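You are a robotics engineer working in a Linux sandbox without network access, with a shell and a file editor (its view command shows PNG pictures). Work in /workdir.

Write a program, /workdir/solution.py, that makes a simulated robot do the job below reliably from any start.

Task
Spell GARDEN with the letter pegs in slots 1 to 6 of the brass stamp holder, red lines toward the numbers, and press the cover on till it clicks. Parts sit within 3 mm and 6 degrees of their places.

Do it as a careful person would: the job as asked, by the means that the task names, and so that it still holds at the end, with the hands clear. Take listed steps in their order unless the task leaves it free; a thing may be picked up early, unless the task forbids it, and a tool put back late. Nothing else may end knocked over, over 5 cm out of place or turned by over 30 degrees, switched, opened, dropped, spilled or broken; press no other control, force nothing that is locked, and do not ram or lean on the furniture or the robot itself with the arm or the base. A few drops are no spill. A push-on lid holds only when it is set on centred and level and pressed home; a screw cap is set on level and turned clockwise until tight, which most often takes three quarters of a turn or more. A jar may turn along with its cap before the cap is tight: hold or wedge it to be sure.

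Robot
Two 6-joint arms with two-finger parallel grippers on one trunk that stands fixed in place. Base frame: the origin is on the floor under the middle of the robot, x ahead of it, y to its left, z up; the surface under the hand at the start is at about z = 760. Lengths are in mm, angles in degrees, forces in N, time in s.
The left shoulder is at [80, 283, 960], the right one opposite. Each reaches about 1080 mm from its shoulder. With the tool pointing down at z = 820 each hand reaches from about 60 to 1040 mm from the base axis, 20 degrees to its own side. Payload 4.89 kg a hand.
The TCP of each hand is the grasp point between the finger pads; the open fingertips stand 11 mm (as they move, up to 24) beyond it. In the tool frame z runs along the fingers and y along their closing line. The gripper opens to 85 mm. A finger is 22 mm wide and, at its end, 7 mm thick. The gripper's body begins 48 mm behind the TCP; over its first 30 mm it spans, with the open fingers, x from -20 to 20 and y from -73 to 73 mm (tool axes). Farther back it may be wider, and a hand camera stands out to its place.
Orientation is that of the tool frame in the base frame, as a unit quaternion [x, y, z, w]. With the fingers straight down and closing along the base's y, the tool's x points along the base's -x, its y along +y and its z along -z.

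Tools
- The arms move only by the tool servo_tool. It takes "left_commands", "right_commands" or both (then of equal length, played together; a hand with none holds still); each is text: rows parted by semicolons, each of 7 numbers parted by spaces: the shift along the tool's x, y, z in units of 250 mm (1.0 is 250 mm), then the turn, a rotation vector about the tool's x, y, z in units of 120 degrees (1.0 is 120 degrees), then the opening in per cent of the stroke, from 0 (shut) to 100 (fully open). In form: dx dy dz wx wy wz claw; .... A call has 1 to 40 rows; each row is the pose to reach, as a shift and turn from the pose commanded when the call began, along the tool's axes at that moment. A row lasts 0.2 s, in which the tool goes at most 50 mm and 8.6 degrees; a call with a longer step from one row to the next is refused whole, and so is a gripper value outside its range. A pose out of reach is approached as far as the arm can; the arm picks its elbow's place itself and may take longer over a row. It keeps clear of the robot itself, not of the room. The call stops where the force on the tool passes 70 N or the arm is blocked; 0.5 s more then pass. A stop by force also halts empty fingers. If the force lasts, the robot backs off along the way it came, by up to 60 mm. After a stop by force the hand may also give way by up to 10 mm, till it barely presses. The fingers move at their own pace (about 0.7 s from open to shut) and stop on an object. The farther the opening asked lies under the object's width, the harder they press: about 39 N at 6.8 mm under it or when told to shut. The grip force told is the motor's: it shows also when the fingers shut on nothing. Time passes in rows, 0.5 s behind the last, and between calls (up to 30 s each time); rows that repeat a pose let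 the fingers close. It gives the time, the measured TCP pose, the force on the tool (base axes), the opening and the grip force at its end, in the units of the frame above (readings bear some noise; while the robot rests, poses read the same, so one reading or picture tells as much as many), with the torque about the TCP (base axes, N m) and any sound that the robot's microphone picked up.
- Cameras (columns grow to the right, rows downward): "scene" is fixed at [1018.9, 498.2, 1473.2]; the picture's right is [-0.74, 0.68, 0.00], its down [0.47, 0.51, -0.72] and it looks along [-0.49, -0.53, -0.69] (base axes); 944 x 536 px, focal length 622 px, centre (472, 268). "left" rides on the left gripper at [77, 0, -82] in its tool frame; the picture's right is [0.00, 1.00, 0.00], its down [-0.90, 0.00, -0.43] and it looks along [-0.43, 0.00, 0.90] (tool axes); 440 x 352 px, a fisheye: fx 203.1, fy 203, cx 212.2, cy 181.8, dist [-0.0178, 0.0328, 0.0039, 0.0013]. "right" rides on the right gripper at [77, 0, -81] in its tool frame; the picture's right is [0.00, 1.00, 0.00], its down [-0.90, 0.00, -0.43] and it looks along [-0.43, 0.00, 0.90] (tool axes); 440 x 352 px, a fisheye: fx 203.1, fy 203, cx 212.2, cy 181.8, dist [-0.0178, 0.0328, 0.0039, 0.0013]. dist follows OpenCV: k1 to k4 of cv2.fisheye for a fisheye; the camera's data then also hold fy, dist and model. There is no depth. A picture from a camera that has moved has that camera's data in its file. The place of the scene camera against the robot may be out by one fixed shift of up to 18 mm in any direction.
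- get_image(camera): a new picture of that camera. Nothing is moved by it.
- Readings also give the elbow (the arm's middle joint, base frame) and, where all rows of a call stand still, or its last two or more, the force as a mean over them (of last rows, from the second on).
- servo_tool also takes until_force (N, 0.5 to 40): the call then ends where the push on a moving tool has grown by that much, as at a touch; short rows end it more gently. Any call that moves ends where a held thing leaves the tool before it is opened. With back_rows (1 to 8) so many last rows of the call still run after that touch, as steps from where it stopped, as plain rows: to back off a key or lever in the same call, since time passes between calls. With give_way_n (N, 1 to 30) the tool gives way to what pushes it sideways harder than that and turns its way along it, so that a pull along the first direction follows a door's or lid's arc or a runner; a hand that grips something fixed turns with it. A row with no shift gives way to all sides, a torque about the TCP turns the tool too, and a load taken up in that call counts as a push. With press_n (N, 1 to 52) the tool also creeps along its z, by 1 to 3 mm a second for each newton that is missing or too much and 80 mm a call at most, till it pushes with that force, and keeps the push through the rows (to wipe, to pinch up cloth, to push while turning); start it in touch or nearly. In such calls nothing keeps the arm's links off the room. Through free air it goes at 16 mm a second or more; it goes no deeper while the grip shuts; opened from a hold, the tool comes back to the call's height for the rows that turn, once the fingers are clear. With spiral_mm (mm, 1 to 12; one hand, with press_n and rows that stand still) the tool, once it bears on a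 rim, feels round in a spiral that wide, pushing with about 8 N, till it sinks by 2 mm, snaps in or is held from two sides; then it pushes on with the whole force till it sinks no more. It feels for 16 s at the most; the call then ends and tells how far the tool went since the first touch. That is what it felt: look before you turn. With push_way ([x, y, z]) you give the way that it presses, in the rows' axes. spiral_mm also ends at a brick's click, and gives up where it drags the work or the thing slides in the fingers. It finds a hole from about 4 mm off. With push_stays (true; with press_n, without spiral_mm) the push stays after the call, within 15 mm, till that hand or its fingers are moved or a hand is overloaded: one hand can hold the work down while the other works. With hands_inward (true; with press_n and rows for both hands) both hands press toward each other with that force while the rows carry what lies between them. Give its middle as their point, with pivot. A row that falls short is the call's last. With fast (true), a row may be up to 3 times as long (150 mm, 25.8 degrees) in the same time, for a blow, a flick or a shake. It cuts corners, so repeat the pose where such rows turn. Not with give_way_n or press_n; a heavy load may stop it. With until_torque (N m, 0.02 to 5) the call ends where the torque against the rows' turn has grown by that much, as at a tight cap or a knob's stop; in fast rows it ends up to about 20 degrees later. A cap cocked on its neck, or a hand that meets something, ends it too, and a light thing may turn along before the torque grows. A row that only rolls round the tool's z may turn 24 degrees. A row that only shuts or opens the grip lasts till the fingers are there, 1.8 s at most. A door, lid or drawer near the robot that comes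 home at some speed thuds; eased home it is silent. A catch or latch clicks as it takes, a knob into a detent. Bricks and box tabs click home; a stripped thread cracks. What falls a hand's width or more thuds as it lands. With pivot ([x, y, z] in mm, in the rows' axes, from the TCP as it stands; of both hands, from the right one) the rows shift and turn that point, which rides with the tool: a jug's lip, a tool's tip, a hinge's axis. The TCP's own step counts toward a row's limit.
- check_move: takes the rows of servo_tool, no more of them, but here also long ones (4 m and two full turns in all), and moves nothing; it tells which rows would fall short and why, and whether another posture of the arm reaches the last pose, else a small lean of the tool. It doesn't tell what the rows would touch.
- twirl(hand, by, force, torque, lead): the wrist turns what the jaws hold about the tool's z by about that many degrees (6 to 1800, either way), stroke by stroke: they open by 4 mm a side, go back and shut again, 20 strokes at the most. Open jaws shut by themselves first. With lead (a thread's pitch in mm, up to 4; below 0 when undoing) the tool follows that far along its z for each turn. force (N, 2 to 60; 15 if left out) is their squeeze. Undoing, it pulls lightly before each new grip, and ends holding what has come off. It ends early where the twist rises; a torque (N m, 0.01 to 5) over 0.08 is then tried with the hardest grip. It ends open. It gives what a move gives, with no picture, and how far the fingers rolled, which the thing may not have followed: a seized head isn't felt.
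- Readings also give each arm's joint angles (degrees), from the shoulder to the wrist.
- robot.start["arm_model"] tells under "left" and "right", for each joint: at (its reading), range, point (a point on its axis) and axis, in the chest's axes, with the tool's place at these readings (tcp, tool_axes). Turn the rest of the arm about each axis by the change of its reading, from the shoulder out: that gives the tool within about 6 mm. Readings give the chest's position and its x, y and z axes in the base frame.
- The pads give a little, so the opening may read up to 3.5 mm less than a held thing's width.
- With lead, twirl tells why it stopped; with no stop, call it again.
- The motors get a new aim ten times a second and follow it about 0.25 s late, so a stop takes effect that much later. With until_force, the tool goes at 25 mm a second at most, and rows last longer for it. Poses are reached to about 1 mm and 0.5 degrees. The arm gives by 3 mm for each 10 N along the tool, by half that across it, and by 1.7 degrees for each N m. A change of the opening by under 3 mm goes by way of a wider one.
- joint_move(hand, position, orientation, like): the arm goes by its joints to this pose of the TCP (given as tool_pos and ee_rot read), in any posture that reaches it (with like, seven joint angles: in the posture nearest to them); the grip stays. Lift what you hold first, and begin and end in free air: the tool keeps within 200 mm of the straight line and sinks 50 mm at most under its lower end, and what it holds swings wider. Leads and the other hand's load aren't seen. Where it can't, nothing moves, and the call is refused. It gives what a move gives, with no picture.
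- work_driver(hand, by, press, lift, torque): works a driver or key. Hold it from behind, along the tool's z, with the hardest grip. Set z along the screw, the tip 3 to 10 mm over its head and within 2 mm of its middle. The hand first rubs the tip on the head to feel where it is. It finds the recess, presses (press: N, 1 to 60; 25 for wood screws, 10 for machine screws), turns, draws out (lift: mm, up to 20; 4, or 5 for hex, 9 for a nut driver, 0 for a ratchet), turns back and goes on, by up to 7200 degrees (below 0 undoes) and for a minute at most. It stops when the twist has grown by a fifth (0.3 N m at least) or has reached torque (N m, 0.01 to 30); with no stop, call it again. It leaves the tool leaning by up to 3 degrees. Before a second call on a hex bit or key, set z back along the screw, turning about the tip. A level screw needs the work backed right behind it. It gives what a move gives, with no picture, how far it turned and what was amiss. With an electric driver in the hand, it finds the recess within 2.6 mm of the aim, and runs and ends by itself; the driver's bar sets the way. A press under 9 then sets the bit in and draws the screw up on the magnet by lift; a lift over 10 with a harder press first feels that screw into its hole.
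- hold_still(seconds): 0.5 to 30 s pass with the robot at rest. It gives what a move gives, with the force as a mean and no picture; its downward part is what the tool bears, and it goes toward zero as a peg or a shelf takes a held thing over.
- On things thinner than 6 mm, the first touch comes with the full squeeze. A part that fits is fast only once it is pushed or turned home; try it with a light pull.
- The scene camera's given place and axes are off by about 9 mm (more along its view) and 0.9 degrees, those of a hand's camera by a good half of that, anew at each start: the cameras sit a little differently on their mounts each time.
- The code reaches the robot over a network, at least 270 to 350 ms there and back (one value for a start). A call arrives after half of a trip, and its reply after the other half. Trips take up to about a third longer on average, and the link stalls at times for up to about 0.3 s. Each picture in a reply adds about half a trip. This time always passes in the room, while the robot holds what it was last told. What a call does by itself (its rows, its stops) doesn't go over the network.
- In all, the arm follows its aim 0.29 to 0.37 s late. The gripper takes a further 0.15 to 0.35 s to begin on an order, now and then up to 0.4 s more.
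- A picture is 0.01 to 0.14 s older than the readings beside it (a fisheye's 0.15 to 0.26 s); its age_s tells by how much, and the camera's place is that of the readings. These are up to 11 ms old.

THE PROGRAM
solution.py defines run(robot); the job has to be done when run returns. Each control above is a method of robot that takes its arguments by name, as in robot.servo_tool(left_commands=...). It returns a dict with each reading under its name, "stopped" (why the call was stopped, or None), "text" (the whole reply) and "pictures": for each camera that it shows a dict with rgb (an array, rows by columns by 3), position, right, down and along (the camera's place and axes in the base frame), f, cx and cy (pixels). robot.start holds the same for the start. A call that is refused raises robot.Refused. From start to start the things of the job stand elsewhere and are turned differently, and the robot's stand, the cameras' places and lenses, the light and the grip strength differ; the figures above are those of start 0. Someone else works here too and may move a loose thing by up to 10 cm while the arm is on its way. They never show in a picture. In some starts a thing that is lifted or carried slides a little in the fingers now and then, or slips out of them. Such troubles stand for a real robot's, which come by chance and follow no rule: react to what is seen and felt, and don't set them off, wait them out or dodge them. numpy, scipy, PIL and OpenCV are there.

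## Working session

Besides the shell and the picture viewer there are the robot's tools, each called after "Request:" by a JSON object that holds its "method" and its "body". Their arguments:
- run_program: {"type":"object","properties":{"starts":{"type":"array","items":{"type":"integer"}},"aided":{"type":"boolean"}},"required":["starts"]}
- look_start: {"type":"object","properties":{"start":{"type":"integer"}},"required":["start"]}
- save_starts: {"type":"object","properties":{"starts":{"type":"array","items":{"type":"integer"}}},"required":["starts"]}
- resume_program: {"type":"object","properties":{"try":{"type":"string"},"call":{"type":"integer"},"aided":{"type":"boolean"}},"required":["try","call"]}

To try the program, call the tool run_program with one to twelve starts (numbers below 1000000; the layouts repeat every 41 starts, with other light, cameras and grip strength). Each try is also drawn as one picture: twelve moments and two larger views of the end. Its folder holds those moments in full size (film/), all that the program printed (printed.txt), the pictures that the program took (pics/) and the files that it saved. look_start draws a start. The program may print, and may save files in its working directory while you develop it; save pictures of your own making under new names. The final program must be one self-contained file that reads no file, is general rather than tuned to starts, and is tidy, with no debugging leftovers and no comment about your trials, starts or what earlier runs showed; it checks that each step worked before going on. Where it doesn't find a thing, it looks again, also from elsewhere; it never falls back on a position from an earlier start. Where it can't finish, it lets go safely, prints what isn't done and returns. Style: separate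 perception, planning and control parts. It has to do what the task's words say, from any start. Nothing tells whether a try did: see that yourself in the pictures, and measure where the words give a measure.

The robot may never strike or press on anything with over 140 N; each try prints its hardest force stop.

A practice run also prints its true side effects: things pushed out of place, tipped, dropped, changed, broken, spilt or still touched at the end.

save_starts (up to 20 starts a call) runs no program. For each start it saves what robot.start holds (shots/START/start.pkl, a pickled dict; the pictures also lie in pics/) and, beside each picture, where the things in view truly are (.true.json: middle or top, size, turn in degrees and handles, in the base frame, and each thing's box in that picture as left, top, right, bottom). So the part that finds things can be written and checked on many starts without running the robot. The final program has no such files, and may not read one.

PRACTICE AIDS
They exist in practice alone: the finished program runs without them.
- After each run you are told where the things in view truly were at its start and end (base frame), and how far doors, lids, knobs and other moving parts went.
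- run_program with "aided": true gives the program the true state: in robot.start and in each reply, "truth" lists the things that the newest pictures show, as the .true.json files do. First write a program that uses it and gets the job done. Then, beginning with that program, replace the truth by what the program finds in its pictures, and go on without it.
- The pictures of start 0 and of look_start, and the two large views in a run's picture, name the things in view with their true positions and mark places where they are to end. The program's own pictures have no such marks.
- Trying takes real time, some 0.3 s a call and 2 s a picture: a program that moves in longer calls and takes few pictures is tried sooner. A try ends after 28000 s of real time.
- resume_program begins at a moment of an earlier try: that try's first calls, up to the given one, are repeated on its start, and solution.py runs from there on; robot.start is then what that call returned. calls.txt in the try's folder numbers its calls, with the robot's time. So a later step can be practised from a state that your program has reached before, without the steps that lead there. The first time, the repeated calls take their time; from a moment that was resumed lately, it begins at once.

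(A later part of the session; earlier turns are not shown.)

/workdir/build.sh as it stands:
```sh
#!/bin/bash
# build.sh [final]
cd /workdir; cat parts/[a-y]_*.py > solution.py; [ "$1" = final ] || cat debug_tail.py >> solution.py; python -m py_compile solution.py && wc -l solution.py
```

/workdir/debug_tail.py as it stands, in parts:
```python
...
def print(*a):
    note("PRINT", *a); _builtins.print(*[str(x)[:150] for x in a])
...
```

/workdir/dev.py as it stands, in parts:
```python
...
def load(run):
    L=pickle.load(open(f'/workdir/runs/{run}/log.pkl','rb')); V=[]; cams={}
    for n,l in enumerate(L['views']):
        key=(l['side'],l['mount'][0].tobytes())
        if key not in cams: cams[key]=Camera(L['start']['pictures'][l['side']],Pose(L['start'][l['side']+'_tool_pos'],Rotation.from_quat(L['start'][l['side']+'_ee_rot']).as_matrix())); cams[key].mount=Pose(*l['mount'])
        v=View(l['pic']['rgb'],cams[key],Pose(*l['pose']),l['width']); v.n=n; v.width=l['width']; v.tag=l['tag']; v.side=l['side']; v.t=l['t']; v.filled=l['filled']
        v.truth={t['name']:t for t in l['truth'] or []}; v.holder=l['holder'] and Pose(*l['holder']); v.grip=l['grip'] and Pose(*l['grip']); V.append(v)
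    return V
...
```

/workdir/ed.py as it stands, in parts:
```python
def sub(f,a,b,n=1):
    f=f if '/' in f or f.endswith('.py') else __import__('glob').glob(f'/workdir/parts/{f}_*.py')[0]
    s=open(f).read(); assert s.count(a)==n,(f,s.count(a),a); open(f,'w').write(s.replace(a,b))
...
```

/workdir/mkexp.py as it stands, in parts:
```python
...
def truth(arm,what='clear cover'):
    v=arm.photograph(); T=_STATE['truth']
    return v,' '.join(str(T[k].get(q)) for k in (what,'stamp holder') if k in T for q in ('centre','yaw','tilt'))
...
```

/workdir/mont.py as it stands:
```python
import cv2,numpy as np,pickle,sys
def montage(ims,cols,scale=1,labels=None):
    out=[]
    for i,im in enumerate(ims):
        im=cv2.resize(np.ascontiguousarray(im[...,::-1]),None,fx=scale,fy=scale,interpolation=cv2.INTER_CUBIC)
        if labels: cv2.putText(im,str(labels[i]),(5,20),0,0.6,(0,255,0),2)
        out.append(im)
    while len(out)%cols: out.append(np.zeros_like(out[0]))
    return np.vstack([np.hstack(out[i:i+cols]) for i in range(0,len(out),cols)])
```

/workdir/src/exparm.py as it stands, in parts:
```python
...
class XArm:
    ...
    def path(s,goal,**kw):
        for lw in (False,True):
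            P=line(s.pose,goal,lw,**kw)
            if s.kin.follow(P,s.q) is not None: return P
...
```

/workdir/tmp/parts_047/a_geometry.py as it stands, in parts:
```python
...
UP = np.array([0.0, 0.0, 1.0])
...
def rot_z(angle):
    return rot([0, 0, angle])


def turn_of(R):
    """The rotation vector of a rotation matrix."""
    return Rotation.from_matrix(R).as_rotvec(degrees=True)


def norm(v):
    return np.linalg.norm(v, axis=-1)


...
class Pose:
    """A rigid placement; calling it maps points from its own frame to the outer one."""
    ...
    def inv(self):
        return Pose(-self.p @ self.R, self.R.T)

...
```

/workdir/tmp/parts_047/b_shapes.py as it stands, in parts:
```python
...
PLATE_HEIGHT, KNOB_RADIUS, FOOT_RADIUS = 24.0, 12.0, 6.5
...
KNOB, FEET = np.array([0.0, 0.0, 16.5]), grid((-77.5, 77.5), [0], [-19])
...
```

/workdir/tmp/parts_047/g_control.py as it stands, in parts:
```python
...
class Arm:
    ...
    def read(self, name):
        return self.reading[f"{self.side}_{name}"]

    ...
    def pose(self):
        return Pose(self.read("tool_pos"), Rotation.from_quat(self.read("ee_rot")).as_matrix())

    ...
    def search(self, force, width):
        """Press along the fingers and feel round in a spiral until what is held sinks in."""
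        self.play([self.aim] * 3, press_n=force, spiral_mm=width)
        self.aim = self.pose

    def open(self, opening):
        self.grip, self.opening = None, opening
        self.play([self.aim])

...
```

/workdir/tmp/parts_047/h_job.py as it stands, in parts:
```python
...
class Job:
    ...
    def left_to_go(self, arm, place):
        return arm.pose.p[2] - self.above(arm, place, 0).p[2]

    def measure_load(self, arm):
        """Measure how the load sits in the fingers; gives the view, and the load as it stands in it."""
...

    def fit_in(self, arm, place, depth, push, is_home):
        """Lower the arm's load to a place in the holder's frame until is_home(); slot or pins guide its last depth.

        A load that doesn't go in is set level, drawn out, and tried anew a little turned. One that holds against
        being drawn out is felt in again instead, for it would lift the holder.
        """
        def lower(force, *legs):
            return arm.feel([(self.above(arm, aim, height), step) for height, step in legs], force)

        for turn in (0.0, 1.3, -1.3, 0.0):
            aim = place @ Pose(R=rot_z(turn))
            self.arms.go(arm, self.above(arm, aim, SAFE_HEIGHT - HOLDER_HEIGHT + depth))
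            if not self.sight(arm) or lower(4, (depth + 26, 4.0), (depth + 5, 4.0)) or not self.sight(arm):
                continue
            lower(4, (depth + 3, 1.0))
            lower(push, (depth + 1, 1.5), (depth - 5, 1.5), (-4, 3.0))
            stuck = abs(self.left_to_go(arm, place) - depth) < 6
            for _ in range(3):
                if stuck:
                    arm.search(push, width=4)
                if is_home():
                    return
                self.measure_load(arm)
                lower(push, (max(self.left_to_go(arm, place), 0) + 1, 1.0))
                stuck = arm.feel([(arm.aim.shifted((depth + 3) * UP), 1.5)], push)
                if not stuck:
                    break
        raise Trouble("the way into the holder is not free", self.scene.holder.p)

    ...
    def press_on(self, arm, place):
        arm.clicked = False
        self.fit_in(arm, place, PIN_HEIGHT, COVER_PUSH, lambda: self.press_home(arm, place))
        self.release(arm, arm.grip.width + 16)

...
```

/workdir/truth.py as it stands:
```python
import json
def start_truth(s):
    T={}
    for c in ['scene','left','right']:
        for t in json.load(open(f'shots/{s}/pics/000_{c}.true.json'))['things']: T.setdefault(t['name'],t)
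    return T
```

```bash
cd /workdir; cat parts/g_control.py; cat parts/b_shapes.py
```

```text
# ======================================================================================
# Control
# ======================================================================================

class Trouble(Exception):
    """A step did not come out as planned; place is where things may lie otherwise than known."""

    def __init__(self, message, place=None):
        super().__init__(message)
        self.place = place


class Arm:
    """One arm. aim is the pose last commanded, to which the rows of the next call refer."""

    def __init__(self, robot, side):
        self.robot, self.side, self.reading = robot, side, robot.start
        self.kinematics = Kinematics(robot.start, side)
        self.camera = Camera(robot.start["pictures"][side], self.pose)
        self.aim, self.opening, self.grip = self.pose, FULL_OPENING, None
        self.clicked, self.losses = False, []

    def read(self, name):
        return self.reading[f"{self.side}_{name}"]

    @property
    def pose(self):
        return Pose(self.read("tool_pos"), Rotation.from_quat(self.read("ee_rot")).as_matrix())

    def play(self, poses, **options):
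        """Run one call through these poses; True if it was stopped."""
        steps = [self.aim.inv() @ pose for pose in poses]
        rows = [np.r_[step.p / 250, turn_of(step.R) / 120, 100 * self.opening / FULL_OPENING] for step in steps]
        text = "; ".join(" ".join(f"{value:.7f}" for value in row) for row in rows)
        try:
            self.reading = self.robot.servo_tool(**{f"{self.side}_commands": text}, **options)
        except self.robot.Refused as refusal:
            raise Trouble(f"the {self.side} arm refused a move: {refusal}") from refusal
        sounds = [text for text in self.reading["text"].splitlines() if text.startswith("heard")]
        self.clicked |= any("snap" in sound or "click" in sound for sound in sounds)
        stopped = bool(self.reading["stopped"])
        self.aim = self.pose if stopped or norm(self.pose.p - poses[-1].p) > 15 else poses[-1]
        if self.grip and self.read("grip_width") < self.grip.width - 6:
            self.losses.append(self.pose.p)
            self.open(self.grip.width)
            raise Trouble(f"the {self.side} hand lost what it held", self.pose.p)
        return stopped

    def travel(self, goal, height):
        """Go to a pose in free air by way of this height."""
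        start = self.aim
        height = 0.0 if is_at(start, goal, 12, 6) else height
        legs = [(start.at_height(max(height, start.p[2])), 14.0), (goal.at_height(max(height, goal.p[2])), 45.0),
                (goal, 25.0)]
        legs = [leg for leg, before in zip(legs, [start, legs[0][0], legs[1][0]]) if max(leg[0].apart(before)) > 0.01]
        poses = self.kinematics.route(start, np.array(self.read("joint angles"))[self.kinematics.used], legs)
        if poses is None:
            raise Trouble(f"the {self.side} arm has no way to {goal.p.round()}")
        poses.append(goal)
        for first in range(0, len(poses), 21):
            if self.play(poses[first:first + 21]):
                raise Trouble(f"the {self.side} arm was stopped: {self.reading['stopped']}")
        if not is_at(self.pose, goal, 12, 4):
            raise Trouble(f"the {self.side} arm fell short of {goal.p.round()}")
        self.trim(0.4 + 0.4 * ramp(norm(goal.p - start.p), 50, 300))

    def trim(self, share):
        """Rows are relative, so that small errors add up: draw the aim toward the measured pose."""
        self.aim = self.aim.nudged(share * np.r_[self.pose.p - self.aim.p, 0.5 * turn_of(self.pose.R @ self.aim.R.T)])

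    def feel(self, legs, force):
        """Go slowly along legs (end, step) until the push grows by force; True at such a touch."""
        poses = [self.aim]
        for end, step in legs:
            poses += line(poses[-1], end, step)
        touched = self.play(poses[1:], until_force=force)
        if touched:
            way = unit(poses[-1].p - poses[-2].p)
            on_line = poses[-1].shifted(way * ((self.pose.p - poses[-1].p) @ way))
            self.aim = on_line if norm(on_line.p - self.pose.p) < 4 else self.pose
        elif norm(np.array(self.read("contact_force"))) < 2.5:
            self.trim(0.5)
        return touched

    def search(self, force, width):
        """Press along the fingers and feel round in a spiral until what is held sinks in."""
        self.play([self.aim] * 3, press_n=force, spiral_mm=width)
        self.aim = self.pose

    def open(self, opening):
        self.grip, self.opening = None, opening
        self.play([self.aim])

    def close_on(self, grip, tool):
        """Shut the fingers on a thing for this grip, which asks for the given tool pose; False if none is there."""
        self.open(grip.width - 12)
        width = self.read("grip_width")
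        if width > grip.width - 6:
            along_pads = (tool.inv() @ self.pose).p * [1, 0, 1]
            self.grip = Grip(grip.solid, grip.tool @ Pose(along_pads), width)
        return self.grip is not None

    def photograph(self):
        picture = self.robot.get_image(camera=self.side)["pictures"][self.side]
        return View(picture["rgb"], self.camera, self.pose, self.read("grip_width"))


# ======================================================================================
# Shapes of the things and of the hand
# ======================================================================================

NOMINAL_TABLE = 760.0
BOARD_HEIGHT = 8.0

# Peg: origin in the middle of the letter face, x the way of reading, z out of the face.
PEG_LENGTH, HEAD_LENGTH = 37.0, 18.0
HEAD_SIZE = (21.0, 26.0)
PEG = Boxes.spanning((-10.5, 10.5, -13, 13, -HEAD_LENGTH, 0), (-9, 9, -11, 11, -PEG_LENGTH, -HEAD_LENGTH))
PEG_MIDDLE = np.array([0.0, 0.0, -PEG_LENGTH / 2])
RED_LINE = np.array([0.0, -9.5, 0.0])
RED_STRIPE = Boxes.spanning((-7, 7, -10.5, -8.5, -1, 0))
RED_FOOT = np.array([0.0, 0.0, -PEG_LENGTH])
GLYPH_MIDDLE, GLYPH_HEIGHT, GLYPH_STROKE = 1.95, 15.9, 2.6
GLYPHS = {
    "G": [[(2.4, 3.9), (2.2, 5.6), (1.2, 6.7), (-1.3, 6.7), (-2.4, 5.2), (-2.4, -5.2), (-1.5, -6.8), (1.2, -6.8),
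           (2.3, -5.3)], [(2.3, -8), (2.3, -0.2), (1.4, -0.2)]],
    "A": [[(-2.8, -8), (-1.1, 8)], [(2.8, -8), (1.1, 8)], [(-2, -4.2), (2, -4.2)]],
    "R": [[(-2.4, -8), (-2.4, 8)], [(-2.4, 6.8), (1.4, 6.8), (2.3, 5.7), (2.3, 2.5), (1.1, 0.8), (-2.4, 0.8)],
          [(1.1, 0.8), (2.2, -1.4), (2.3, -8)]],
    "D": [[(-2.4, -8), (-2.4, 8)], [(-2.4, 6.9), (0.8, 6.9), (2.4, 5.2), (2.4, -5), (0.8, -6.9), (-2.4, -6.9)]],
    "E": [[(-1.8, -8), (-1.8, 8)], [(-1.8, 6.8), (1.8, 6.8)], [(-1.8, 0.3), (1.3, 0.3)], [(-1.8, -6.8), (1.8, -6.8)]],
    "N": [[(-2.6, -8), (-2.6, 8)], [(-2.3, 8), (2.3, -8)], [(2.6, -8), (2.6, 8)]],
    "S": [[(2.3, 4.6), (2, 5.9), (0.8, 6.8), (-0.9, 6.8), (-2.1, 5.6), (-2.2, 3), (2.2, -2), (2.3, -5.3), (1.2, -6.8),
           (-1, -6.8), (-2.3, -5.5), (-2.3, -3.4)]],
    "T": [[(-2.3, 6.7), (2.3, 6.7)], [(0, 6.7), (0, -8)]],
    "B": [[(-2.5, -8), (-2.5, 8)], [(-2.5, 6.9), (1, 6.9), (2.2, 5.8), (2.1, 2.7), (1.1, 0.9), (-2.5, 0.9)],
          [(1.1, 0.9), (2.5, -1.5), (2.5, -5.3), (0.9, -6.9), (-2.5, -6.9)]],
}

# Holder: origin on the top face in the middle of the slots, x from slot 1 to 6, numbers at -y.
HOLDER_HEIGHT, SLOT_PITCH, SEATED_HEIGHT = 20.0, 22.0, 18.0
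HOLDER = Boxes.spanning((-88, 88, -28, 22, -HOLDER_HEIGHT, 0), (-81, -74, -3.5, 3.5, 0, 15), (74, 81, -3.5, 3.5, 0, 15))

# Cover: origin on the top of the plate under the knob, x along the plate.
PLATE_HEIGHT, KNOB_RADIUS, FOOT_RADIUS = 24.0, 12.0, 6.5
KNOB_RINGS = [(11.8, 12.5), (11.8, 22.0), (9.0, 24.8), (0.0, 26.0)]  # radius and height
KNOB, FEET = np.array([0.0, 0.0, 16.5]), grid((-77.5, 77.5), [0], [-19])
COVER = Boxes.spanning((-87, 87, -17, 17, -4, 0), (-12, 12, -12, 12, 0, 26),
                       (-84, -71, -6.5, 6.5, -PLATE_HEIGHT, -4), (71, 84, -6.5, 6.5, -PLATE_HEIGHT, -4))


def seat(slot):
    """The pose of a seated peg in the holder's frame; slots count from 0."""
    return Pose([(slot - 2.5) * SLOT_PITCH, 0, SEATED_HEIGHT])


def fingertip(opening):
    """How far the fingertips stand beyond the TCP: the fingers swing on links."""
    return np.sqrt(57.5 ** 2 - (opening / 2 - 5.5) ** 2) - 33.0


@lru_cache(maxsize=None)
def hand(opening):
    """The gripper with its camera in the tool frame; the first four boxes are the fingers."""
    tip, pad = fingertip(opening), opening / 2
    fingers = [(-11, 11, pad, pad + 7.5, tip - 40, tip), (-8, 8, pad + 7, pad + 14, tip - 40, tip - 6)]
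    links = [(-20, 20, pad, pad + 33, tip - 62, tip - 38)]
    mirrored = [(x0, x1, s * y0, s * y1, z0, z1) for x0, x1, y0, y1, z0, z1 in fingers + links for s in (-1, 1)]
    return Boxes.spanning(*mirrored, (-20, 20, -73, 73, -90, -48), (-38, 38, -45, 45, -230, -78),
                          (-56, -28, -20, 20, -112, -72), (30, 95, -16, 16, -112, -66))
```

```bash
cd /workdir; cat debug_tail.py | head -120; cat dev.py | head -60; grep -n "" runs/047_start144/calls.txt | tail -45 | cut -c1-200
```

```text
# ---------------------------------------------------------------- development logging
import pickle as _pickle, time as _time, builtins as _builtins, traceback as _tb, functools as _ft, re as _re
np.set_printoptions(precision=2, suppress=True, linewidth=200)
_LOG = dict(views=[], calls=[], start=None); _STATE = dict(t=0.0, truth={}, depth=0, job=None)
def note(*a):
    with open("notes.txt", "a") as f: _builtins.print("%6.1f" % _STATE["t"], " " * _STATE["depth"], *a, file=f)
def print(*a):
    note("PRINT", *a); _builtins.print(*[str(x)[:150] for x in a])
def _fmt(x):
    if isinstance(x, Pose): return "<%s yaw %.1f z%s>" % (x.p, x.yaw, x.R[:, 2])
    if isinstance(x, Peg): return "Peg(%s mid %s yaw %.1f z%s like %.2f ev %.2f)" % (x.letter, x.middle, x.pose.yaw, x.pose.R[:, 2], x.likeness, x.evidence)
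    if isinstance(x, Arm): return x.side
    if isinstance(x, View): return "view%s" % getattr(x, "n", "")
    if isinstance(x, Pickup): return "Pickup(%s w%.0f open %.0f cost %.1f %s)" % (x.side, x.grip.width, x.opening, x.cost, _fmt(x.grip.tool))
    if isinstance(x, (list, tuple)): return "[" + ("\n            " if x and isinstance(x[0], Peg) else " ").join(_fmt(y) for y in x) + "]"
    if isinstance(x, (float, np.floating)): return "%.2f" % x
    if isinstance(x, (int, str, bool, dict, type(None), np.ndarray, np.bool_)): return str(x)
    return "_"
def _trace(owner, name, args=True, brief=False):
    f = owner[name] if isinstance(owner, dict) else getattr(owner, name)
    @_ft.wraps(f)
    def g(*a, **k):
        if not brief: note(">", name, _fmt([x for x in a if _fmt(x) != "_"]) if args else "")
        _STATE["depth"] += 1; t = _time.process_time()
        try: r = f(*a, **k)
        finally: _STATE["depth"] -= 1
        if brief or r is not None: note("<", name, _fmt(r), "cpu %.1f" % (_time.process_time() - t))
        return r
    if isinstance(owner, dict): owner[name] = g
    else: setattr(owner, name, g)
for _owner, _names in ((Job, "set_letter restore pick_peg insert check_seated proofread set_cover pick_cover press_on take put_down fit_in"),
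                       (Lookout, "find_holder calibrate survey search_around examine examine_cover candidate")):
    for _n in _names.split():
        if hasattr(_owner, _n): _trace(_owner, _n)
for _n in "calibrate find_pegs find_cover find_holder track_holder confirm_peg find_held_peg find_held_cover letters_seated".split():
    if _n in globals(): _trace(globals(), _n, brief=True)
_trace(Planner, "regrip", brief=True)
_photo = Arm.photograph
def _photograph(self):
    v = _photo(self); v.n = len(_LOG["views"]); job = _STATE["job"]; pic = _STATE["pic"]
    stack = [f.name for f in _tb.extract_stack() if f.name not in ("g", "_photograph")][-6:]
    _LOG["views"].append(dict(side=self.side, pic=pic, pose=(v.tool.p, v.tool.R), width=self.read("grip_width"), tag="/".join(stack), t=_STATE["t"],
                              mount=(self.camera.mount.p, self.camera.mount.R), truth=_STATE.get("seen"), filled=job.scene.filled,
                              holder=job.scene.holder and (job.scene.holder.p, job.scene.holder.R), grip=self.grip and (self.grip.tool.p, self.grip.tool.R)))
    note("view%d" % v.n, self.side, "/".join(stack[-3:]), v.tool.p)
    return v
Arm.photograph = _photograph
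_play = Arm.play
def _logged_play(self, poses, **o):
    try: return _play(self, poses, **o)
    finally:
        r = self.reading; extra = [l[:110] for l in r["text"].split("\n") if not _re.match("left|right|chest|time", l)]
        if o or extra or len(poses) == 1:
            note("  .", self.side, len(poses), o, self.pose.p, "err", self.pose.p - poses[-1].p, "F", self.read("contact_force"), "M", self.read("moment"), "w", self.read("grip_width"), self.read("finger_force"), extra)
Arm.play = _logged_play
class _Proxy:
    def __init__(self, robot): self.robot, self.start, self.Refused = robot, robot.start, robot.Refused
    def __getattr__(self, name):
        def call(**k):
            r = getattr(self.robot, name)(**k); _STATE["t"] = r.get("time") or _STATE["t"]
            _LOG["calls"].append((name, k, r))
            if name == "get_image": _STATE["pic"] = r["pictures"][k["camera"]]; _STATE["seen"] = r.get("truth")
            for t in r.get("truth") or []:
                t = {"yaw": 0, "tilt": 0, "foot_top_z": 0, "centre": [0, 0, 0], **t}
                old = _STATE["truth"].get(t["name"]); _STATE["truth"][t["name"]] = t
                if old and (norm(np.array(old["centre"]) - t["centre"]) > 1.5 or abs(wrap(old["yaw"] - t["yaw"])) > 1.5 or old["tilt"] != t["tilt"]):
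                    note("    TRUE", t["name"], t["centre"], "yaw", t["yaw"], "tilt", t["tilt"], t["foot_top_z"])
            return r
        return call
_init = Job.__init__
def _job_init(self, robot): _init(self, robot); _STATE["job"] = self
Job.__init__ = _job_init
_run = run
def run(robot):
    _LOG["start"] = dict(robot.start); t0 = _time.time()
    try: _run(_Proxy(robot))
    except BaseException: note(_tb.format_exc()); raise
    finally:
        note("END real %.0f cpu %.0f" % (_time.time() - t0, _time.process_time()))
        if type(robot).__name__ != "Replay": _pickle.dump(_LOG, open("log.pkl", "wb"))
"""offline helpers: load the parts, load logs"""
import sys,pickle,glob,json,time,os
from mont import montage
from truth import start_truth
SRC=''.join(open(f).read() for f in sorted(glob.glob('/workdir/parts/[a-y]_*.py')))
open('/workdir/tmp/allparts.py','w').write(SRC)
sys.path.insert(0,'/workdir/tmp')
from allparts import *
np.set_printoptions(precision=2,suppress=True,linewidth=170)
def u8(a): return np.clip(a,0,255).astype(np.uint8)
def load_old(run):
    L=pickle.load(open(f'runs/{run}/log.pkl','rb')); cams={}; V=[]
    for l in L:
        if l['side']=='scene': continue
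        if l['side'] not in cams: cams[l['side']]=Camera(l['pic'],Pose(*l['pose']))
        v=View(l['pic']['rgb'],cams[l['side']],Pose(*l['pose']),min(85,l.get('width',85))); v.tag=l['tag']; v.side=l['side']; v.truth=l.get('truth'); V.append(v)
    return V,cams
E12=[(i,j) for i in range(8) for j in range(i) if bin(i^j).count('1')==1]
def crop(v,p,half,k):
    c=np.round(v.project(np.array(p,float))).astype(int); org=c-half
    M=np.array([[k,0,-org[0]*k+(k-1)/2],[0,k,-org[1]*k+(k-1)/2]],float)
    return cv2.warpAffine(u8(v.rgb),M,(int(2*half*k),int(2*half*k)),flags=cv2.INTER_CUBIC),org
def whole(v,k=1): return cv2.resize(u8(v.rgb),None,fx=k,fy=k,interpolation=cv2.INTER_CUBIC)
def dots(im,uv,k,org=(0,0),col=(0,255,0),r=1):
    for q in uv: cv2.circle(im,tuple((((q-org+.5)*k-.5)*16).astype(int)),r*16,col,-1,cv2.LINE_AA,4)
def draw(im,v,B,k,org=(0,0),col=(0,255,0)):
    for c in B.corners:
        for i,j in E12:
            uv=v.project(c[i]+np.linspace(0,1,8)[:,None]*(c[j]-c[i]))
            cv2.polylines(im,[(((uv-org+.5)*k-.5)*16).astype(np.int32)],False,col,1,cv2.LINE_AA,4)
def load_cal(run):
    V,cams=load_old(run); s=int(run.split('start')[1]); M=pickle.load(open('tmp/mounts2.pkl','rb'))
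    for side in cams:
        if (s,side) in M: cams[side].mount=Pose(*M[s,side])
    return V,cams
def flat(v,pose,w,h,res):
    u=(np.arange(int(w*res))+.5)/res-w/2; t=-((np.arange(int(h*res))+.5)/res-h/2)
    P=pose.p+u[None,:,None]*pose.R[:,0]+t[:,None,None]*pose.R[:,1]
    m=v.project(P).astype(np.float32)
    return cv2.remap(v.rgb,m[...,0],m[...,1],cv2.INTER_CUBIC)
def top_pose(t): return Pose(t['centre'],rot_z(t['yaw'])).at_height(t['foot_top_z'][1])
def load(run):
    L=pickle.load(open(f'/workdir/runs/{run}/log.pkl','rb')); V=[]; cams={}
    for n,l in enumerate(L['views']):
        key=(l['side'],l['mount'][0].tobytes())
        if key not in cams: cams[key]=Camera(L['start']['pictures'][l['side']],Pose(L['start'][l['side']+'_tool_pos'],Rotation.from_quat(L['start'][l['side']+'_ee_rot']).as_matrix())); cams[key].mount=Pose(*l['mount'])
        v=View(l['pic']['rgb'],cams[key],Pose(*l['pose']),l['width']); v.n=n; v.width=l['width']; v.tag=l['tag']; v.side=l['side']; v.t=l['t']; v.filled=l['filled']
        v.truth={t['name']:t for t in l['truth'] or []}; v.holder=l['holder'] and Pose(*l['holder']); v.grip=l['grip'] and Pose(*l['grip']); V.append(v)
    return V
def held_letter(v):
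    p=(v.tool@v.grip.inv())(PEG_MIDDLE); c=[(norm(p-t['centre']),k[7].upper(),t) for k,t in v.truth.items() if 'peg' in k]
    return min(c,key=lambda c:c[0]) if c else (99,None,None)
def true_holder(V,v):
    """holder pose from the truth of the nearest view that has it (rounded to 1 mm and 1 degree)"""
    t=min((w for w in V if 'stamp holder' in w.truth),key=lambda w:abs(w.n-v.n-0.1*0)).truth['stamp holder']
    return Pose([t['centre'][0],t['centre'][1],t['foot_top_z'][0]+20],rot_z(t['yaw']))@Pose([0,3,0])
def show(ims,cols,labels=None): cv2.imwrite('/workdir/tmp/a.png',montage(ims,cols,labels=labels))
def load_best(run):
    V=load(run); M=pickle.load(open('/workdir/tmp/best_mounts.pkl','rb'))
    for v in V:
217:217 552.0 s get_image
218:218 555.9 s servo_tool
219:219 556.2 s get_image
220:220 559.8 s servo_tool
221:221 560.1 s get_image
222:222 564.9 s servo_tool
223:223 565.2 s get_image
224:224 576.7 s servo_tool
225:225 577.0 s get_image
226:226 580.2 s servo_tool
227:227 581.8 s servo_tool
228:228 586.5 s servo_tool
229:229 586.8 s get_image
230:230 590.6 s servo_tool
231:231 590.9 s get_image
232:232 593.2 s servo_tool
233:233 595.1 s servo_tool
234:234 613.7 s servo_tool
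235:235 614.0 s get_image
236:236 616.7 s servo_tool
237:237 617.0 s get_image
238:238 620.3 s servo_tool
239:239 620.6 s get_image
240:240 623.0 s servo_tool
241:241 624.6 s servo_tool
242:242 634.5 s servo_tool
243:243 634.8 s get_image
244:244 637.5 s servo_tool
245:245 637.8 s get_image
246:246 641.0 s servo_tool
247:247 641.3 s get_image
248:248 644.3 s servo_tool
249:249 647.6 s servo_tool
250:250 650.0 s servo_tool
251:251 650.3 s get_image
252:252 654.0 s servo_tool
253:253 654.3 s get_image
254:254 656.9 s servo_tool
255:255 658.8 s servo_tool
256:256 667.0 s servo_tool
257:257 667.3 s get_image
258:258 670.1 s servo_tool
259:259 671.9 s servo_tool
260:260 673.5 s servo_tool
261:261 678.0 s servo_tool
```

```bash
cd /workdir; cat > tmp/q1.py <<'E'
from dev import *
L=pickle.load(open('runs/047_start144/log.pkl','rb'))
for i,(name,k,r) in enumerate(L['calls']):
    if i+1<226: continue
    R=Rotation.from_quat(r['right_ee_rot']).as_matrix() if 'right_ee_rot' in r else None
    cov=[t for t in r.get('truth') or [] if 'cover' in t['name']]
    last=k.get('right_commands','').split(';')[-1].split()
    rv=np.array([float(x) for x in last[3:6]])*120 if last else None
    print(i+1,name[:5],np.array(r['right_tool_pos']),'yaw %.2f'%Pose([0,0,0],R).yaw,'z',R[:,2],'cmd',rv,'J',r['right_joint angles'],[(t['yaw'],t['tilt']) for t in cov])
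E
PYTHONPATH=.:$PYTHONPATH python tmp/q1.py
```

```text
226 servo [ 649.4 -140.5  819.7] yaw -171.74 z [ 0.01 -0.04 -1.  ] cmd [-0.02  0.01  0.02] J [14.5, 34.2, 0.0, 95.3, 129.2, 92.5, 6.2] [(99.0, 3)]
227 servo [ 649.4 -140.5  819.8] yaw -171.74 z [ 0.01 -0.04 -1.  ] cmd [0. 0. 0.] J [14.5, 34.2, 0.0, 95.3, 129.2, 92.6, 6.2] [(99.0, 3)]
228 servo [631.    3.6 889.8] yaw -89.84 z [ 0.  0. -1.] cmd [ -2.2   -1.89 -82.02] J [25.7, 35.5, 0.0, 80.9, 116.5, 90.0, -64.5] [(-179.0, 1)]Traceback (most recent call last):
  File "/workdir/tmp/q1.py", line 9, in <module>
    print(i+1,name[:5],np.array(r['right_tool_pos']),'yaw %.2f'%Pose([0,0,0],R).yaw,'z',R[:,2],'cmd',rv,'J',r['right_joint angles'],[(t['yaw'],t['tilt']) for t in cov])
                                ~^^^^^^^^^^^^^^^^^^
KeyError: 'right_tool_pos'
```

```bash
cd /workdir; cat > tmp/q1.py <<'E'
from dev import *
L=pickle.load(open('runs/047_start144/log.pkl','rb'))
for i,(name,k,r) in enumerate(L['calls']):
    if i+1<226: continue
    cov=[(t['yaw'],t['tilt']) for t in r.get('truth') or [] if 'cover' in t['name']]
    if name!='servo_tool': print(i+1,name,cov); continue
    R=Rotation.from_quat(r['right_ee_rot']).as_matrix()
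    last=k.get('right_commands','').split(';')[-1].split()
    rv=np.array([float(x) for x in last[3:6]])*120 if last else None
    print(i+1,name[:5],np.array(r['right_tool_pos']),'yaw %.2f'%Pose([0,0,0],R).yaw,'z',R[:,2],'cmd',rv,'J',r['right_joint angles'],cov)
E
PYTHONPATH=.:$PYTHONPATH python tmp/q1.py
```

```text
226 servo [ 649.4 -140.5  819.7] yaw -171.74 z [ 0.01 -0.04 -1.  ] cmd [-0.02  0.01  0.02] J [14.5, 34.2, 0.0, 95.3, 129.2, 92.5, 6.2] [(99.0, 3)]
227 servo [ 649.4 -140.5  819.8] yaw -171.74 z [ 0.01 -0.04 -1.  ] cmd [0. 0. 0.] J [14.5, 34.2, 0.0, 95.3, 129.2, 92.6, 6.2] [(99.0, 3)]
228 servo [631.    3.6 889.8] yaw -89.84 z [ 0.  0. -1.] cmd [ -2.2   -1.89 -82.02] J [25.7, 35.5, 0.0, 80.9, 116.5, 90.0, -64.5] [(-179.0, 1)]
229 get_image [(-180.0, 1)]
230 servo [631.1   4.  855.9] yaw -89.84 z [ 0.  0. -1.] cmd [0.26 0.   0.61] J [25.7, 37.8, 0.0, 82.6, 120.4, 90.0, -64.4] [(-180.0, 1)]
231 get_image [(-180.0, 1)]
232 servo [631.4   4.3 853.5] yaw -90.32 z [ 0. -0. -1.] cmd [-0.05  0.    0.11] J [25.7, 37.9, 0.0, 82.7, 120.7, 90.0, -63.9] [(-177.0, 1)]
233 servo [631.6   3.8 849.8] yaw -90.32 z [ 0.  0. -1.] cmd [ 0.01 -0.   -0.02] J [25.7, 38.2, 0.0, 82.8, 121.0, 90.0, -64.0] [(-177.0, 1)]
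234 servo [630.8   2.4 837.2] yaw -89.85 z [ 0.02 -0.02 -1.  ] cmd [0. 0. 0.] J [26.2, 38.9, 0.0, 84.0, 123.5, 91.7, -64.0] [(-175.0, 5)]
235 get_image [(-175.0, 5)]
236 servo [631.2   3.1 836.5] yaw -91.95 z [ 0.01 -0.01 -1.  ] cmd [-1.75 -1.24  4.43] J [26.0, 39.1, 0.0, 83.6, 123.0, 91.0, -62.1] [(-175.0, 6)]
237 get_image [(-175.0, 6)]
238 servo [632.    2.9 835.7] yaw -92.59 z [-0.01 -0.01 -1.  ] cmd [-1.8   0.23  1.12] J [25.8, 39.5, 0.0, 82.7, 121.4, 90.5, -61.6] [(-175.0, 5)]
239 get_image [(-175.0, 5)]
240 servo [632.3   2.8 836.6] yaw -92.83 z [-0.02 -0.01 -1.  ] cmd [-2.01  0.2  -0.1 ] J [25.6, 39.7, 0.0, 82.1, 120.5, 90.0, -61.5] [(-175.0, 5)]
241 servo [632.9   2.8 837.8] yaw -92.98 z [-0.03 -0.01 -1.  ] cmd [ 0. -0. -0.] J [25.6, 39.9, 0.0, 81.3, 119.1, 90.0, -61.4] [(-176.0, 5)]
242 servo [632.6   0.4 834.4] yaw -89.18 z [-0.01 -0.01 -1.  ] cmd [0. 0. 0.] J [25.5, 39.6, 0.0, 82.8, 121.5, 90.4, -65.3] [(-171.0, 3)]
243 get_image [(-171.0, 3)]
244 servo [632.3   3.4 833.9] yaw -92.59 z [-0.03 -0.   -1.  ] cmd [-2.02 -0.7   7.07] J [25.5, 39.9, 0.0, 82.2, 120.6, 89.5, -61.9] [(-174.0, 2)]
245 get_image [(-174.0, 2)]
246 servo [632.4   3.3 833.7] yaw -94.13 z [-0.02 -0.   -1.  ] cmd [ 0.41 -0.11  1.31] J [25.5, 39.9, 0.0, 82.2, 120.8, 89.6, -60.4] [(-174.0, 1)]
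247 get_image [(-174.0, 1)]
248 servo [632.4   5.1 835.3] yaw -95.91 z [-0.02 -0.01 -1.  ] cmd [ 0.76 -0.16  1.5 ] J [25.8, 39.8, 0.0, 82.2, 120.9, 90.0, -58.3] [(-175.0, 2)]
249 servo [632.3   5.3 852.9] yaw -95.91 z [-0.01  0.   -1.  ] cmd [ 0. -0.  0.] J [25.6, 38.4, 0.0, 81.7, 119.4, 89.7, -58.5] [(-175.0, 1)]
250 servo [633.2   4.2 887.4] yaw -95.43 z [-0.02  0.   -1.  ] cmd [-0.18  0.02 -0.5 ] J [25.4, 36.3, 0.0, 79.6, 114.8, 89.4, -59.2] [(-175.0, 1)]
251 get_image [(-175.0, 1)]
252 servo [632.7   9.1 855.9] yaw -96.89 z [-0.01 -0.   -1.  ] cmd [ 0.68 -0.2   1.52] J [26.0, 38.5, 0.0, 81.2, 119.1, 89.8, -57.1] [(-176.0, 2)]
253 get_image [(-176.0, 2)]
254 servo [632.2   9.2 851.6] yaw -96.89 z [-0.02  0.   -1.  ] cmd [-0.61  0.03  0.08] J [25.9, 38.8, 0.0, 81.1, 119.0, 89.5, -57.2] [(-176.0, 1)]
255 servo [633.2   8.3 848.6] yaw -97.38 z [-0.01  0.   -1.  ] cmd [-0.05 -0.03  0.39] J [25.8, 38.9, 0.0, 81.5, 119.8, 89.6, -56.7] [(-177.0, 1)]
256 servo [632.    8.7 835.9] yaw -99.98 z [-0.03  0.   -1.  ] cmd [0. 0. 0.] J [25.7, 40.1, 0.0, 81.3, 119.8, 89.0, -54.3] [(-179.0, 2)]
257 get_image [(-179.0, 2)]
258 servo [631.    8.3 833.5] yaw -99.98 z [-0.02  0.01 -1.  ] cmd [ 0.9  -0.15 -0.47] J [25.7, 39.9, 0.0, 82.4, 121.4, 89.0, -54.3] [(-180.0, 0)]
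259 servo [632.1   7.9 833.8] yaw -99.98 z [-0.02  0.01 -1.  ] cmd [0. 0. 0.] J [25.7, 40.0, 0.0, 82.2, 121.3, 89.0, -54.4] [(-179.0, 0)]
260 servo [634.    8.7 858.8] yaw -99.91 z [-0.02  0.01 -1.  ] cmd [0. 0. 0.] J [25.7, 38.4, 0.0, 80.7, 118.3, 89.1, -54.4] [(-179.0, 0)]
261 servo [ 499.  -531.4  982.5] yaw -179.89 z [-0.01 -0.   -1.  ] cmd [ 0.86 -0.61 80.49] J [-31.3, -3.3, 0.0, 117.2, 113.7, 90.2, -31.4] [(-179.0, 0)]
```

```bash
cd /workdir; cat > tmp/q2.py <<'E'
from dev import *
import re
for run in sorted(glob.glob('runs/04[0-7]_start*')):
    if not os.path.exists(run+'/notes.txt'): continue
    lines=open(run+'/notes.txt').read().split('\n')
    holder=None; out=[]; on=False
    for i,l in enumerate(lines):
        if '> press_on' in l: on=True
        m=re.search(r'< (track_holder|find_holder) <\[([^\]]*)\] yaw (\S+)',l)
        if m: holder=Pose(np.array(m[2].split(),float),rot_z(float(m[3])))
        m=re.search(r'< find_held_cover <\[([^\]]*)\] yaw (\S+) z\[([^\]]*)\]',l)
        if m and on and holder:
            c=Pose(np.array(m[1].split(),float),rot_z(float(m[2])))
            f=(holder.inv()@c)(FEET); f=f[np.argsort(f[:,0])]
            off=norm((f-FEET)[:,:2],axis=1).max()
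            tag='P' if 'press_home' in lines[i-1] else 's' if 'sight' in lines[i-1] else 'm'
            out.append('%s%.1f'%(tag,off))
        if on and 'spiral_mm' in l: out.append('SP')
        if on and 'snap' in l: out.append('SNAP')
    print(run[5:],' '.join(out))
E
PYTHONPATH=.:$PYTHONPATH python tmp/q2.py
```

```text
040_start1026 
041_start1026 
042_start1026 Traceback (most recent call last):
  File "/workdir/tmp/q2.py", line 15, in <module>
    off=norm((f-FEET)[:,:2],axis=1).max()
        ~~~~^^^^^^^^^^^^^^^^^^^^^^^
TypeError: norm() got an unexpected keyword argument 'axis'
```

```bash
cd /workdir; sed -i 's/off=norm((f-FEET)\[:,:2\],axis=1).max()/off=np.linalg.norm((f-FEET)[:,:2],axis=1).max()/' tmp/q2.py; PYTHONPATH=.:$PYTHONPATH python tmp/q2.py; cat parts/a_geometry.py | sed -n 1,80p
```

```text
040_start1026 
041_start1026 
042_start1026 
043_start1026 s4.4 SP P10.9 P9.4 P9.7 m13.1 SP P25.6 P11.3 P10.1 m10.1 SP P12.3 P11.6 P10.7 m10.3 s5.0 s4.2 SP P10.6 P9.4 P9.5 m9.5 SP P24.7 P13.9 P12.9 m10.8 SP P18.6 P13.1 P12.4 m11.8
044_start1026 s6.3 SP P0.9 SNAP
045_start1026 s3.9 SP P11.2 m11.3 s4.2 s3.5 SP P1.5 m1.0 s5.7 s6.9 SP P12.1 m11.7 s6.1 s5.0 SP P10.0 m10.1 SP P8.4 P8.5 P8.2 m8.7 SP P8.8 m8.3
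046_start1026 s3.9 SP P12.4 m12.6 s5.9 s4.4 SP P10.5 P10.3 m9.9 s8.0 s6.7 SP P11.7 P13.2 m9.6 SP P13.9 P10.4 m9.9 SP P24.5 P12.8 m11.2 s4.4 s6.8 SP P3.2 SNAP
047_start135 s1.7 s1.7 SP SNAP
047_start136 s0.7 s0.9 SP SNAP
047_start137 s0.7 s1.1 SP P3.2 SNAP
047_start138 s3.8 s2.6 SP P0.5 SNAP
047_start139 s1.8 s0.2 SNAP
047_start140 s2.3 s1.9 SNAP
047_start141 s0.9 s1.0 SP SNAP
047_start142 s2.7 s1.4 SP SNAP
047_start143 s1.6 s2.7 SP SNAP
047_start144 s1.3 s0.7 SP P9.6 P8.0 m7.6 SP P15.0 P8.5 m8.5 s7.4 s4.2 SP P1.6 SNAP
047_start145 s0.8 s1.3 SP SNAP
047_start146 s5.9 s0.7 SNAP
"""Spell GARDEN with letter pegs in the brass stamp holder and press the cover on.

Lengths are in mm, angles in degrees, forces in N. The parts of this file: geometry, shapes
of the things, perception, planning, control, and the job that ties them together.
"""
import itertools
from dataclasses import dataclass
from functools import cached_property, lru_cache

import cv2
import numpy as np
from scipy.spatial.transform import Rotation

WORD = "GARDEN"


# ======================================================================================
# Geometry
# ======================================================================================

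UP = np.array([0.0, 0.0, 1.0])
DOWN = np.diag([-1.0, 1.0, -1.0])


def rot(vector):
    """The rotation matrix of a rotation vector."""
    return cv2.Rodrigues(np.radians(np.asarray(vector, float)))[0]


def rot_z(angle):
    return rot([0, 0, angle])


def turn_of(R):
    """The rotation vector of a rotation matrix."""
    return Rotation.from_matrix(R).as_rotvec(degrees=True)


def norm(v):
    return np.linalg.norm(v, axis=-1)


def unit(v):
    return v / (norm(v)[..., None] + 1e-9)


def wrap(angle):
    return (angle + 180.0) % 360.0 - 180.0


def heading(v):
    return np.degrees(np.arctan2(v[1], v[0]))


def grid(*axes):
    """All combinations of the given coordinates, one point a row."""
    return np.stack(np.meshgrid(*axes, indexing="ij"), -1).reshape(-1, len(axes)).astype(float)


class Pose:
    """A rigid placement; calling it maps points from its own frame to the outer one."""

    def __init__(self, p=(0, 0, 0), R=None):
        self.p = np.array(p, float)
        self.R = np.eye(3) if R is None else np.array(R, float)

    def __matmul__(self, other):
        return Pose(self(other.p), self.R @ other.R)

    def __call__(self, points):
        return np.asarray(points, float) @ self.R.T + self.p

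    def inv(self):
        return Pose(-self.p @ self.R, self.R.T)

    def shifted(self, shift):
        return Pose(self.p + shift, self.R)

    def at_height(self, z):
        return Pose([self.p[0], self.p[1], z], self.R)
```

```bash
cd /workdir; cat mkexp.py; cat tmp/b9.py; cat > tmp/e1.py <<'E'
from ed import *
sub('h','''    def fit_in(self, arm, place, depth, push, is_home):''','''    def has_turned(self, arm):
        """Measure the load again; True if it has turned in the fingers since it was last measured."""
        before = arm.grip.tool
        self.measure_load(arm)
        return abs(turn_of(arm.grip.tool.R @ before.R.T)[2]) > 1.8

    def fit_in(self, arm, place, depth, push, is_home):''')
sub('h','''            stuck = abs(self.left_to_go(arm, place) - depth) < 6
''','''            stuck = abs(self.left_to_go(arm, place) - depth) < 6
            if stuck and self.has_turned(arm):
                continue
''')
E
PYTHONPATH=.:$PYTHONPATH python tmp/e1.py; diff parts/h_job.py tmp/parts_047/h_job.py
```

```text
"""mkexp.py RUN VIEW_N body.py : solution.py that restores the job's state at that logged view and runs body(job, arm)"""
import sys,pickle,base64,os,subprocess
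import numpy as np
run,n,body=sys.argv[1],int(sys.argv[2]),sys.argv[3]
L=pickle.load(open(f'runs/{run}/log.pkl','rb')); st=dict(L['start'])
st['pictures']={s:{**{k:v for k,v in p.items() if k!='rgb'},'shape':p['rgb'].shape} for s,p in st['pictures'].items() if s!='scene'}; st.pop('truth',None)
v=L['views'][n]; mounts={w['side']:w['mount'] for w in L['views'][:n+1]}
def plain(x):
    if isinstance(x,dict): return {k:plain(y) for k,y in x.items()}
    if isinstance(x,(list,tuple)): return [plain(y) for y in x]
    return x.tolist() if isinstance(x,(np.ndarray,np.generic)) else x
S=plain(dict(start=st,mounts=mounts,side=v['side'],holder=v['holder'],grip=v['grip'],width=v['width'],filled=v['filled']))
subprocess.run(['./build.sh'])
open('solution.py','a').write('''
_S=%r
def _exp(robot):
    now=robot.start; st=_S['start']
    for p in st['pictures'].values(): p['rgb']=np.zeros(p['shape'],np.uint8)
    robot.start=st; job=Job(robot); sc=job.scene
    r=robot.hold_still(seconds=0.5)
    for a in job.arms:
        a.reading=r; a.aim=a.pose; a.camera.mount=Pose(*_S['mounts'][a.side])
        if a.side!=_S['side']: job.arms.parked.add(a)
    sc.holder=Pose(*_S['holder']); sc.table=sc.holder.p[2]-HOLDER_HEIGHT; sc.filled=tuple(_S['filled']); arm=job.arms[_S['side']]
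    if _S['grip']:
        arm.grip=Grip(COVER if _S['grip'][0][2]>20 and len(sc.filled)==6 else PEG,Pose(*_S['grip']),_S['width']); arm.opening=arm.grip.width-12
    body(job,arm)
def truth(arm,what='clear cover'):
    v=arm.photograph(); T=_STATE['truth']
    return v,' '.join(str(T[k].get(q)) for k in (what,'stamp holder') if k in T for q in ('centre','yaw','tilt'))
_run=_exp
'''%S+open(body).read())
def body(job,arm):
    sc=job.scene
    cover=sc.holder.inv()@arm.pose@arm.grip.tool.inv()
    place=Pose(PLATE_HEIGHT*UP,rot_z(180*(abs(cover.yaw)>90)))
    real=find_held_cover; off=Pose(OFF[:3],rot_z(OFF[3]))
    globals()['find_held_cover']=lambda v,e:real(v,e@off.inv())@off
    t0=_STATE['t']; job.press_on(arm,place)
    print(OFF,arm.clicked,'%.0f s'%(_STATE['t']-t0),truth(arm)[1])
OFF=[1.0,-1.0,-2.0,3.0]
344,349d343
<     def has_turned(self, arm):
<         """Measure the load again; True if it has turned in the fingers since it was last measured."""
<         before = arm.grip.tool
<         self.measure_load(arm)
<         return abs(turn_of(arm.grip.tool.R @ before.R.T)[2]) > 1.8
< 
367,368d360
<             if stuck and self.has_turned(arm):
<                 continue
```

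```bash
cd /workdir; cat > tmp/b10.py <<'E'
def body(job,arm):
    sc=job.scene
    cover=sc.holder.inv()@arm.pose@arm.grip.tool.inv()
    place=Pose(PLATE_HEIGHT*UP,rot_z(180*(abs(cover.yaw)>90)))
    before=arm.grip.tool
    print('turned',job.has_turned(arm),turn_of(arm.grip.tool.R@before.R.T),truth(arm)[1])
    t0=_STATE['t']; job.press_on(arm,place)
    print(arm.clicked,'%.0f s'%(_STATE['t']-t0),truth(arm)[1])
E
python mkexp.py 047_start144 73 tmp/b10.py
```

```text
2091 solution.py
```

Request:
{"method": "resume_program", "body": {"try": "047_start144", "call": 233, "aided": true}}

```text
start 144: the program ran to its end; ended at 616 s after 13 calls; force stops 0; side effects: none; picture: runs/048_start144/film.png
truly, at the start (base frame, mm): stamp holder middle [632.0, 7.0, 777.0], turned -179.0 degrees; letter g peg middle [481.0, 311.0, 770.0], turned -178.0 degrees; letter a peg middle [722.0, 394.0, 773.0], turned -7.0 degrees; letter r peg middle [756.0, -226.0, 773.0], turned -90.0 degrees; letter d peg middle [537.0, 190.0, 786.0], turned 156.0 degrees; letter e peg middle [663.0, 192.0, 786.0], turned 179.0 degrees; letter n peg middle [591.0, -274.0, 786.0], turned 7.0 degrees; clear cover middle [650.0, -142.0, 789.0], turned 99.0 degrees; letter t peg middle [618.0, 300.0, 786.0], turned -16.0 degrees; letter s peg middle [674.0, 256.0, 786.0], turned 165.0 degrees; first letter board middle [618.0, 268.0, 764.0], turned -100.0 degrees; letter b peg middle [557.0, -175.0, 786.0], turned 91.0 degrees; second letter board middle [612.0, -177.0, 764.0], turned -92.0 degrees; square acrylic block middle [802.0, -122.0, 770.0], turned -77.0 degrees; long lettering stamp middle [802.0, -122.0, 764.0], turned 103.0 degrees; ink pad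 lid middle [864.0, -228.0, 766.0], turned -4.0 degrees
truly, at the end (base frame, mm): stamp holder middle [632.0, 7.0, 777.0], turned -179.0 degrees; letter g peg middle [687.0, 5.0, 779.0], turned -180.0 degrees; letter a peg middle [664.0, 4.0, 779.0], turned -180.0 degrees; letter r peg middle [642.0, 5.0, 779.0], turned -179.0 degrees; letter d peg middle [620.0, 4.0, 779.0], turned -179.0 degrees; letter e peg middle [599.0, 4.0, 779.0], turned -179.0 degrees; letter n peg middle [577.0, 4.0, 779.0], turned -180.0 degrees; clear cover middle [632.0, 4.0, 805.0], turned -180.0 degrees; second letter board middle [612.0, -177.0, 764.0], turned -92.0 degrees; letter b peg middle [557.0, -175.0, 786.0], turned 91.0 degrees; square acrylic block middle [802.0, -122.0, 770.0], turned -77.0 degrees; long lettering stamp middle [802.0, -122.0, 764.0], turned 103.0 degrees; letter s peg middle [674.0, 256.0, 786.0], turned 165.0 degrees; pink ledger card middle [866.0, 83.0, 763.0], turned -82.0 degrees; first letter board middle [618.0, 268.0, 764.0], turned -100.0 degrees; letter t peg middle [618.0, 300.0, 786.0], turned -16.0 degrees
truly, parts that move: heat tool switch slides from 0 (shut) to 12 (open) mm: 0 at the start, 0 to 0 on the way, 0 at the end
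turned True [-0.01 -0.3  -2.55] [632.0, 4.0, 820.0] -177.0 1 [632.0, 7.0, 777.0] -179.0 0
True 19 s [632.0, 4.0, 805.0] -180.0 0 [632.0, 7.0, 777.0] -179.0 0
```

```bash
cd /workdir; ./build.sh final; rm -rf tmp/parts_049; cp -r parts tmp/parts_049; cp solution.py tmp/solution_049.py; awk 'length>120{print FILENAME": "FNR}' solution.py; python -m pyflakes solution.py 2>&1 | head; grep -n "truth\|open(\"\|pickle\|note(" solution.py | head; tail -12 solution.py; cat measure.py
```

```text
2009 solution.py
python3.13: No module named pyflakes
            arm.feel([(self.above(arm, place, -force / 3 - 5), 1.5)], force)
            if arm.clicked:
                return True
        return False


def run(robot):
    job = Job(robot)
    try:
        job.do()
    finally:
        job.finish()
"""stdin rows: start hx hy hyaw | 6 x (x y z yaw) | cover x y z yaw"""
import sys,numpy as np
for line in sys.stdin:
    v=np.array(line.split(),float)
    if not len(v): continue
    s,(hx,hy,ha),P,c=v[0],v[1:4],v[4:28].reshape(6,4),v[28:]
    a=np.radians(ha); x=np.array([np.cos(a),np.sin(a)]); y=np.array([-x[1],x[0]]); o=np.array([hx,hy])+3*y
    e=max(np.hypot(*(P[i,:2]-o-x*(i-2.5)*22)) for i in range(6)); z=abs(P[:,2]-779).max(); t=abs((P[:,3]-ha+180)%360-180).max()
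    ce=np.hypot(*(c[:2]-o)); ct=abs((c[3]-ha+90)%180-90)
    print(int(s),'pegs %.1f mm dz %.0f %.0f deg | cover %.1f mm z %.0f %.0f deg'%(e,z,t,ce,c[2],ct),'OK' if max(e,z,ce)<3 and max(t,ct)<6 and c[2]<807 else 'FAIL')
```

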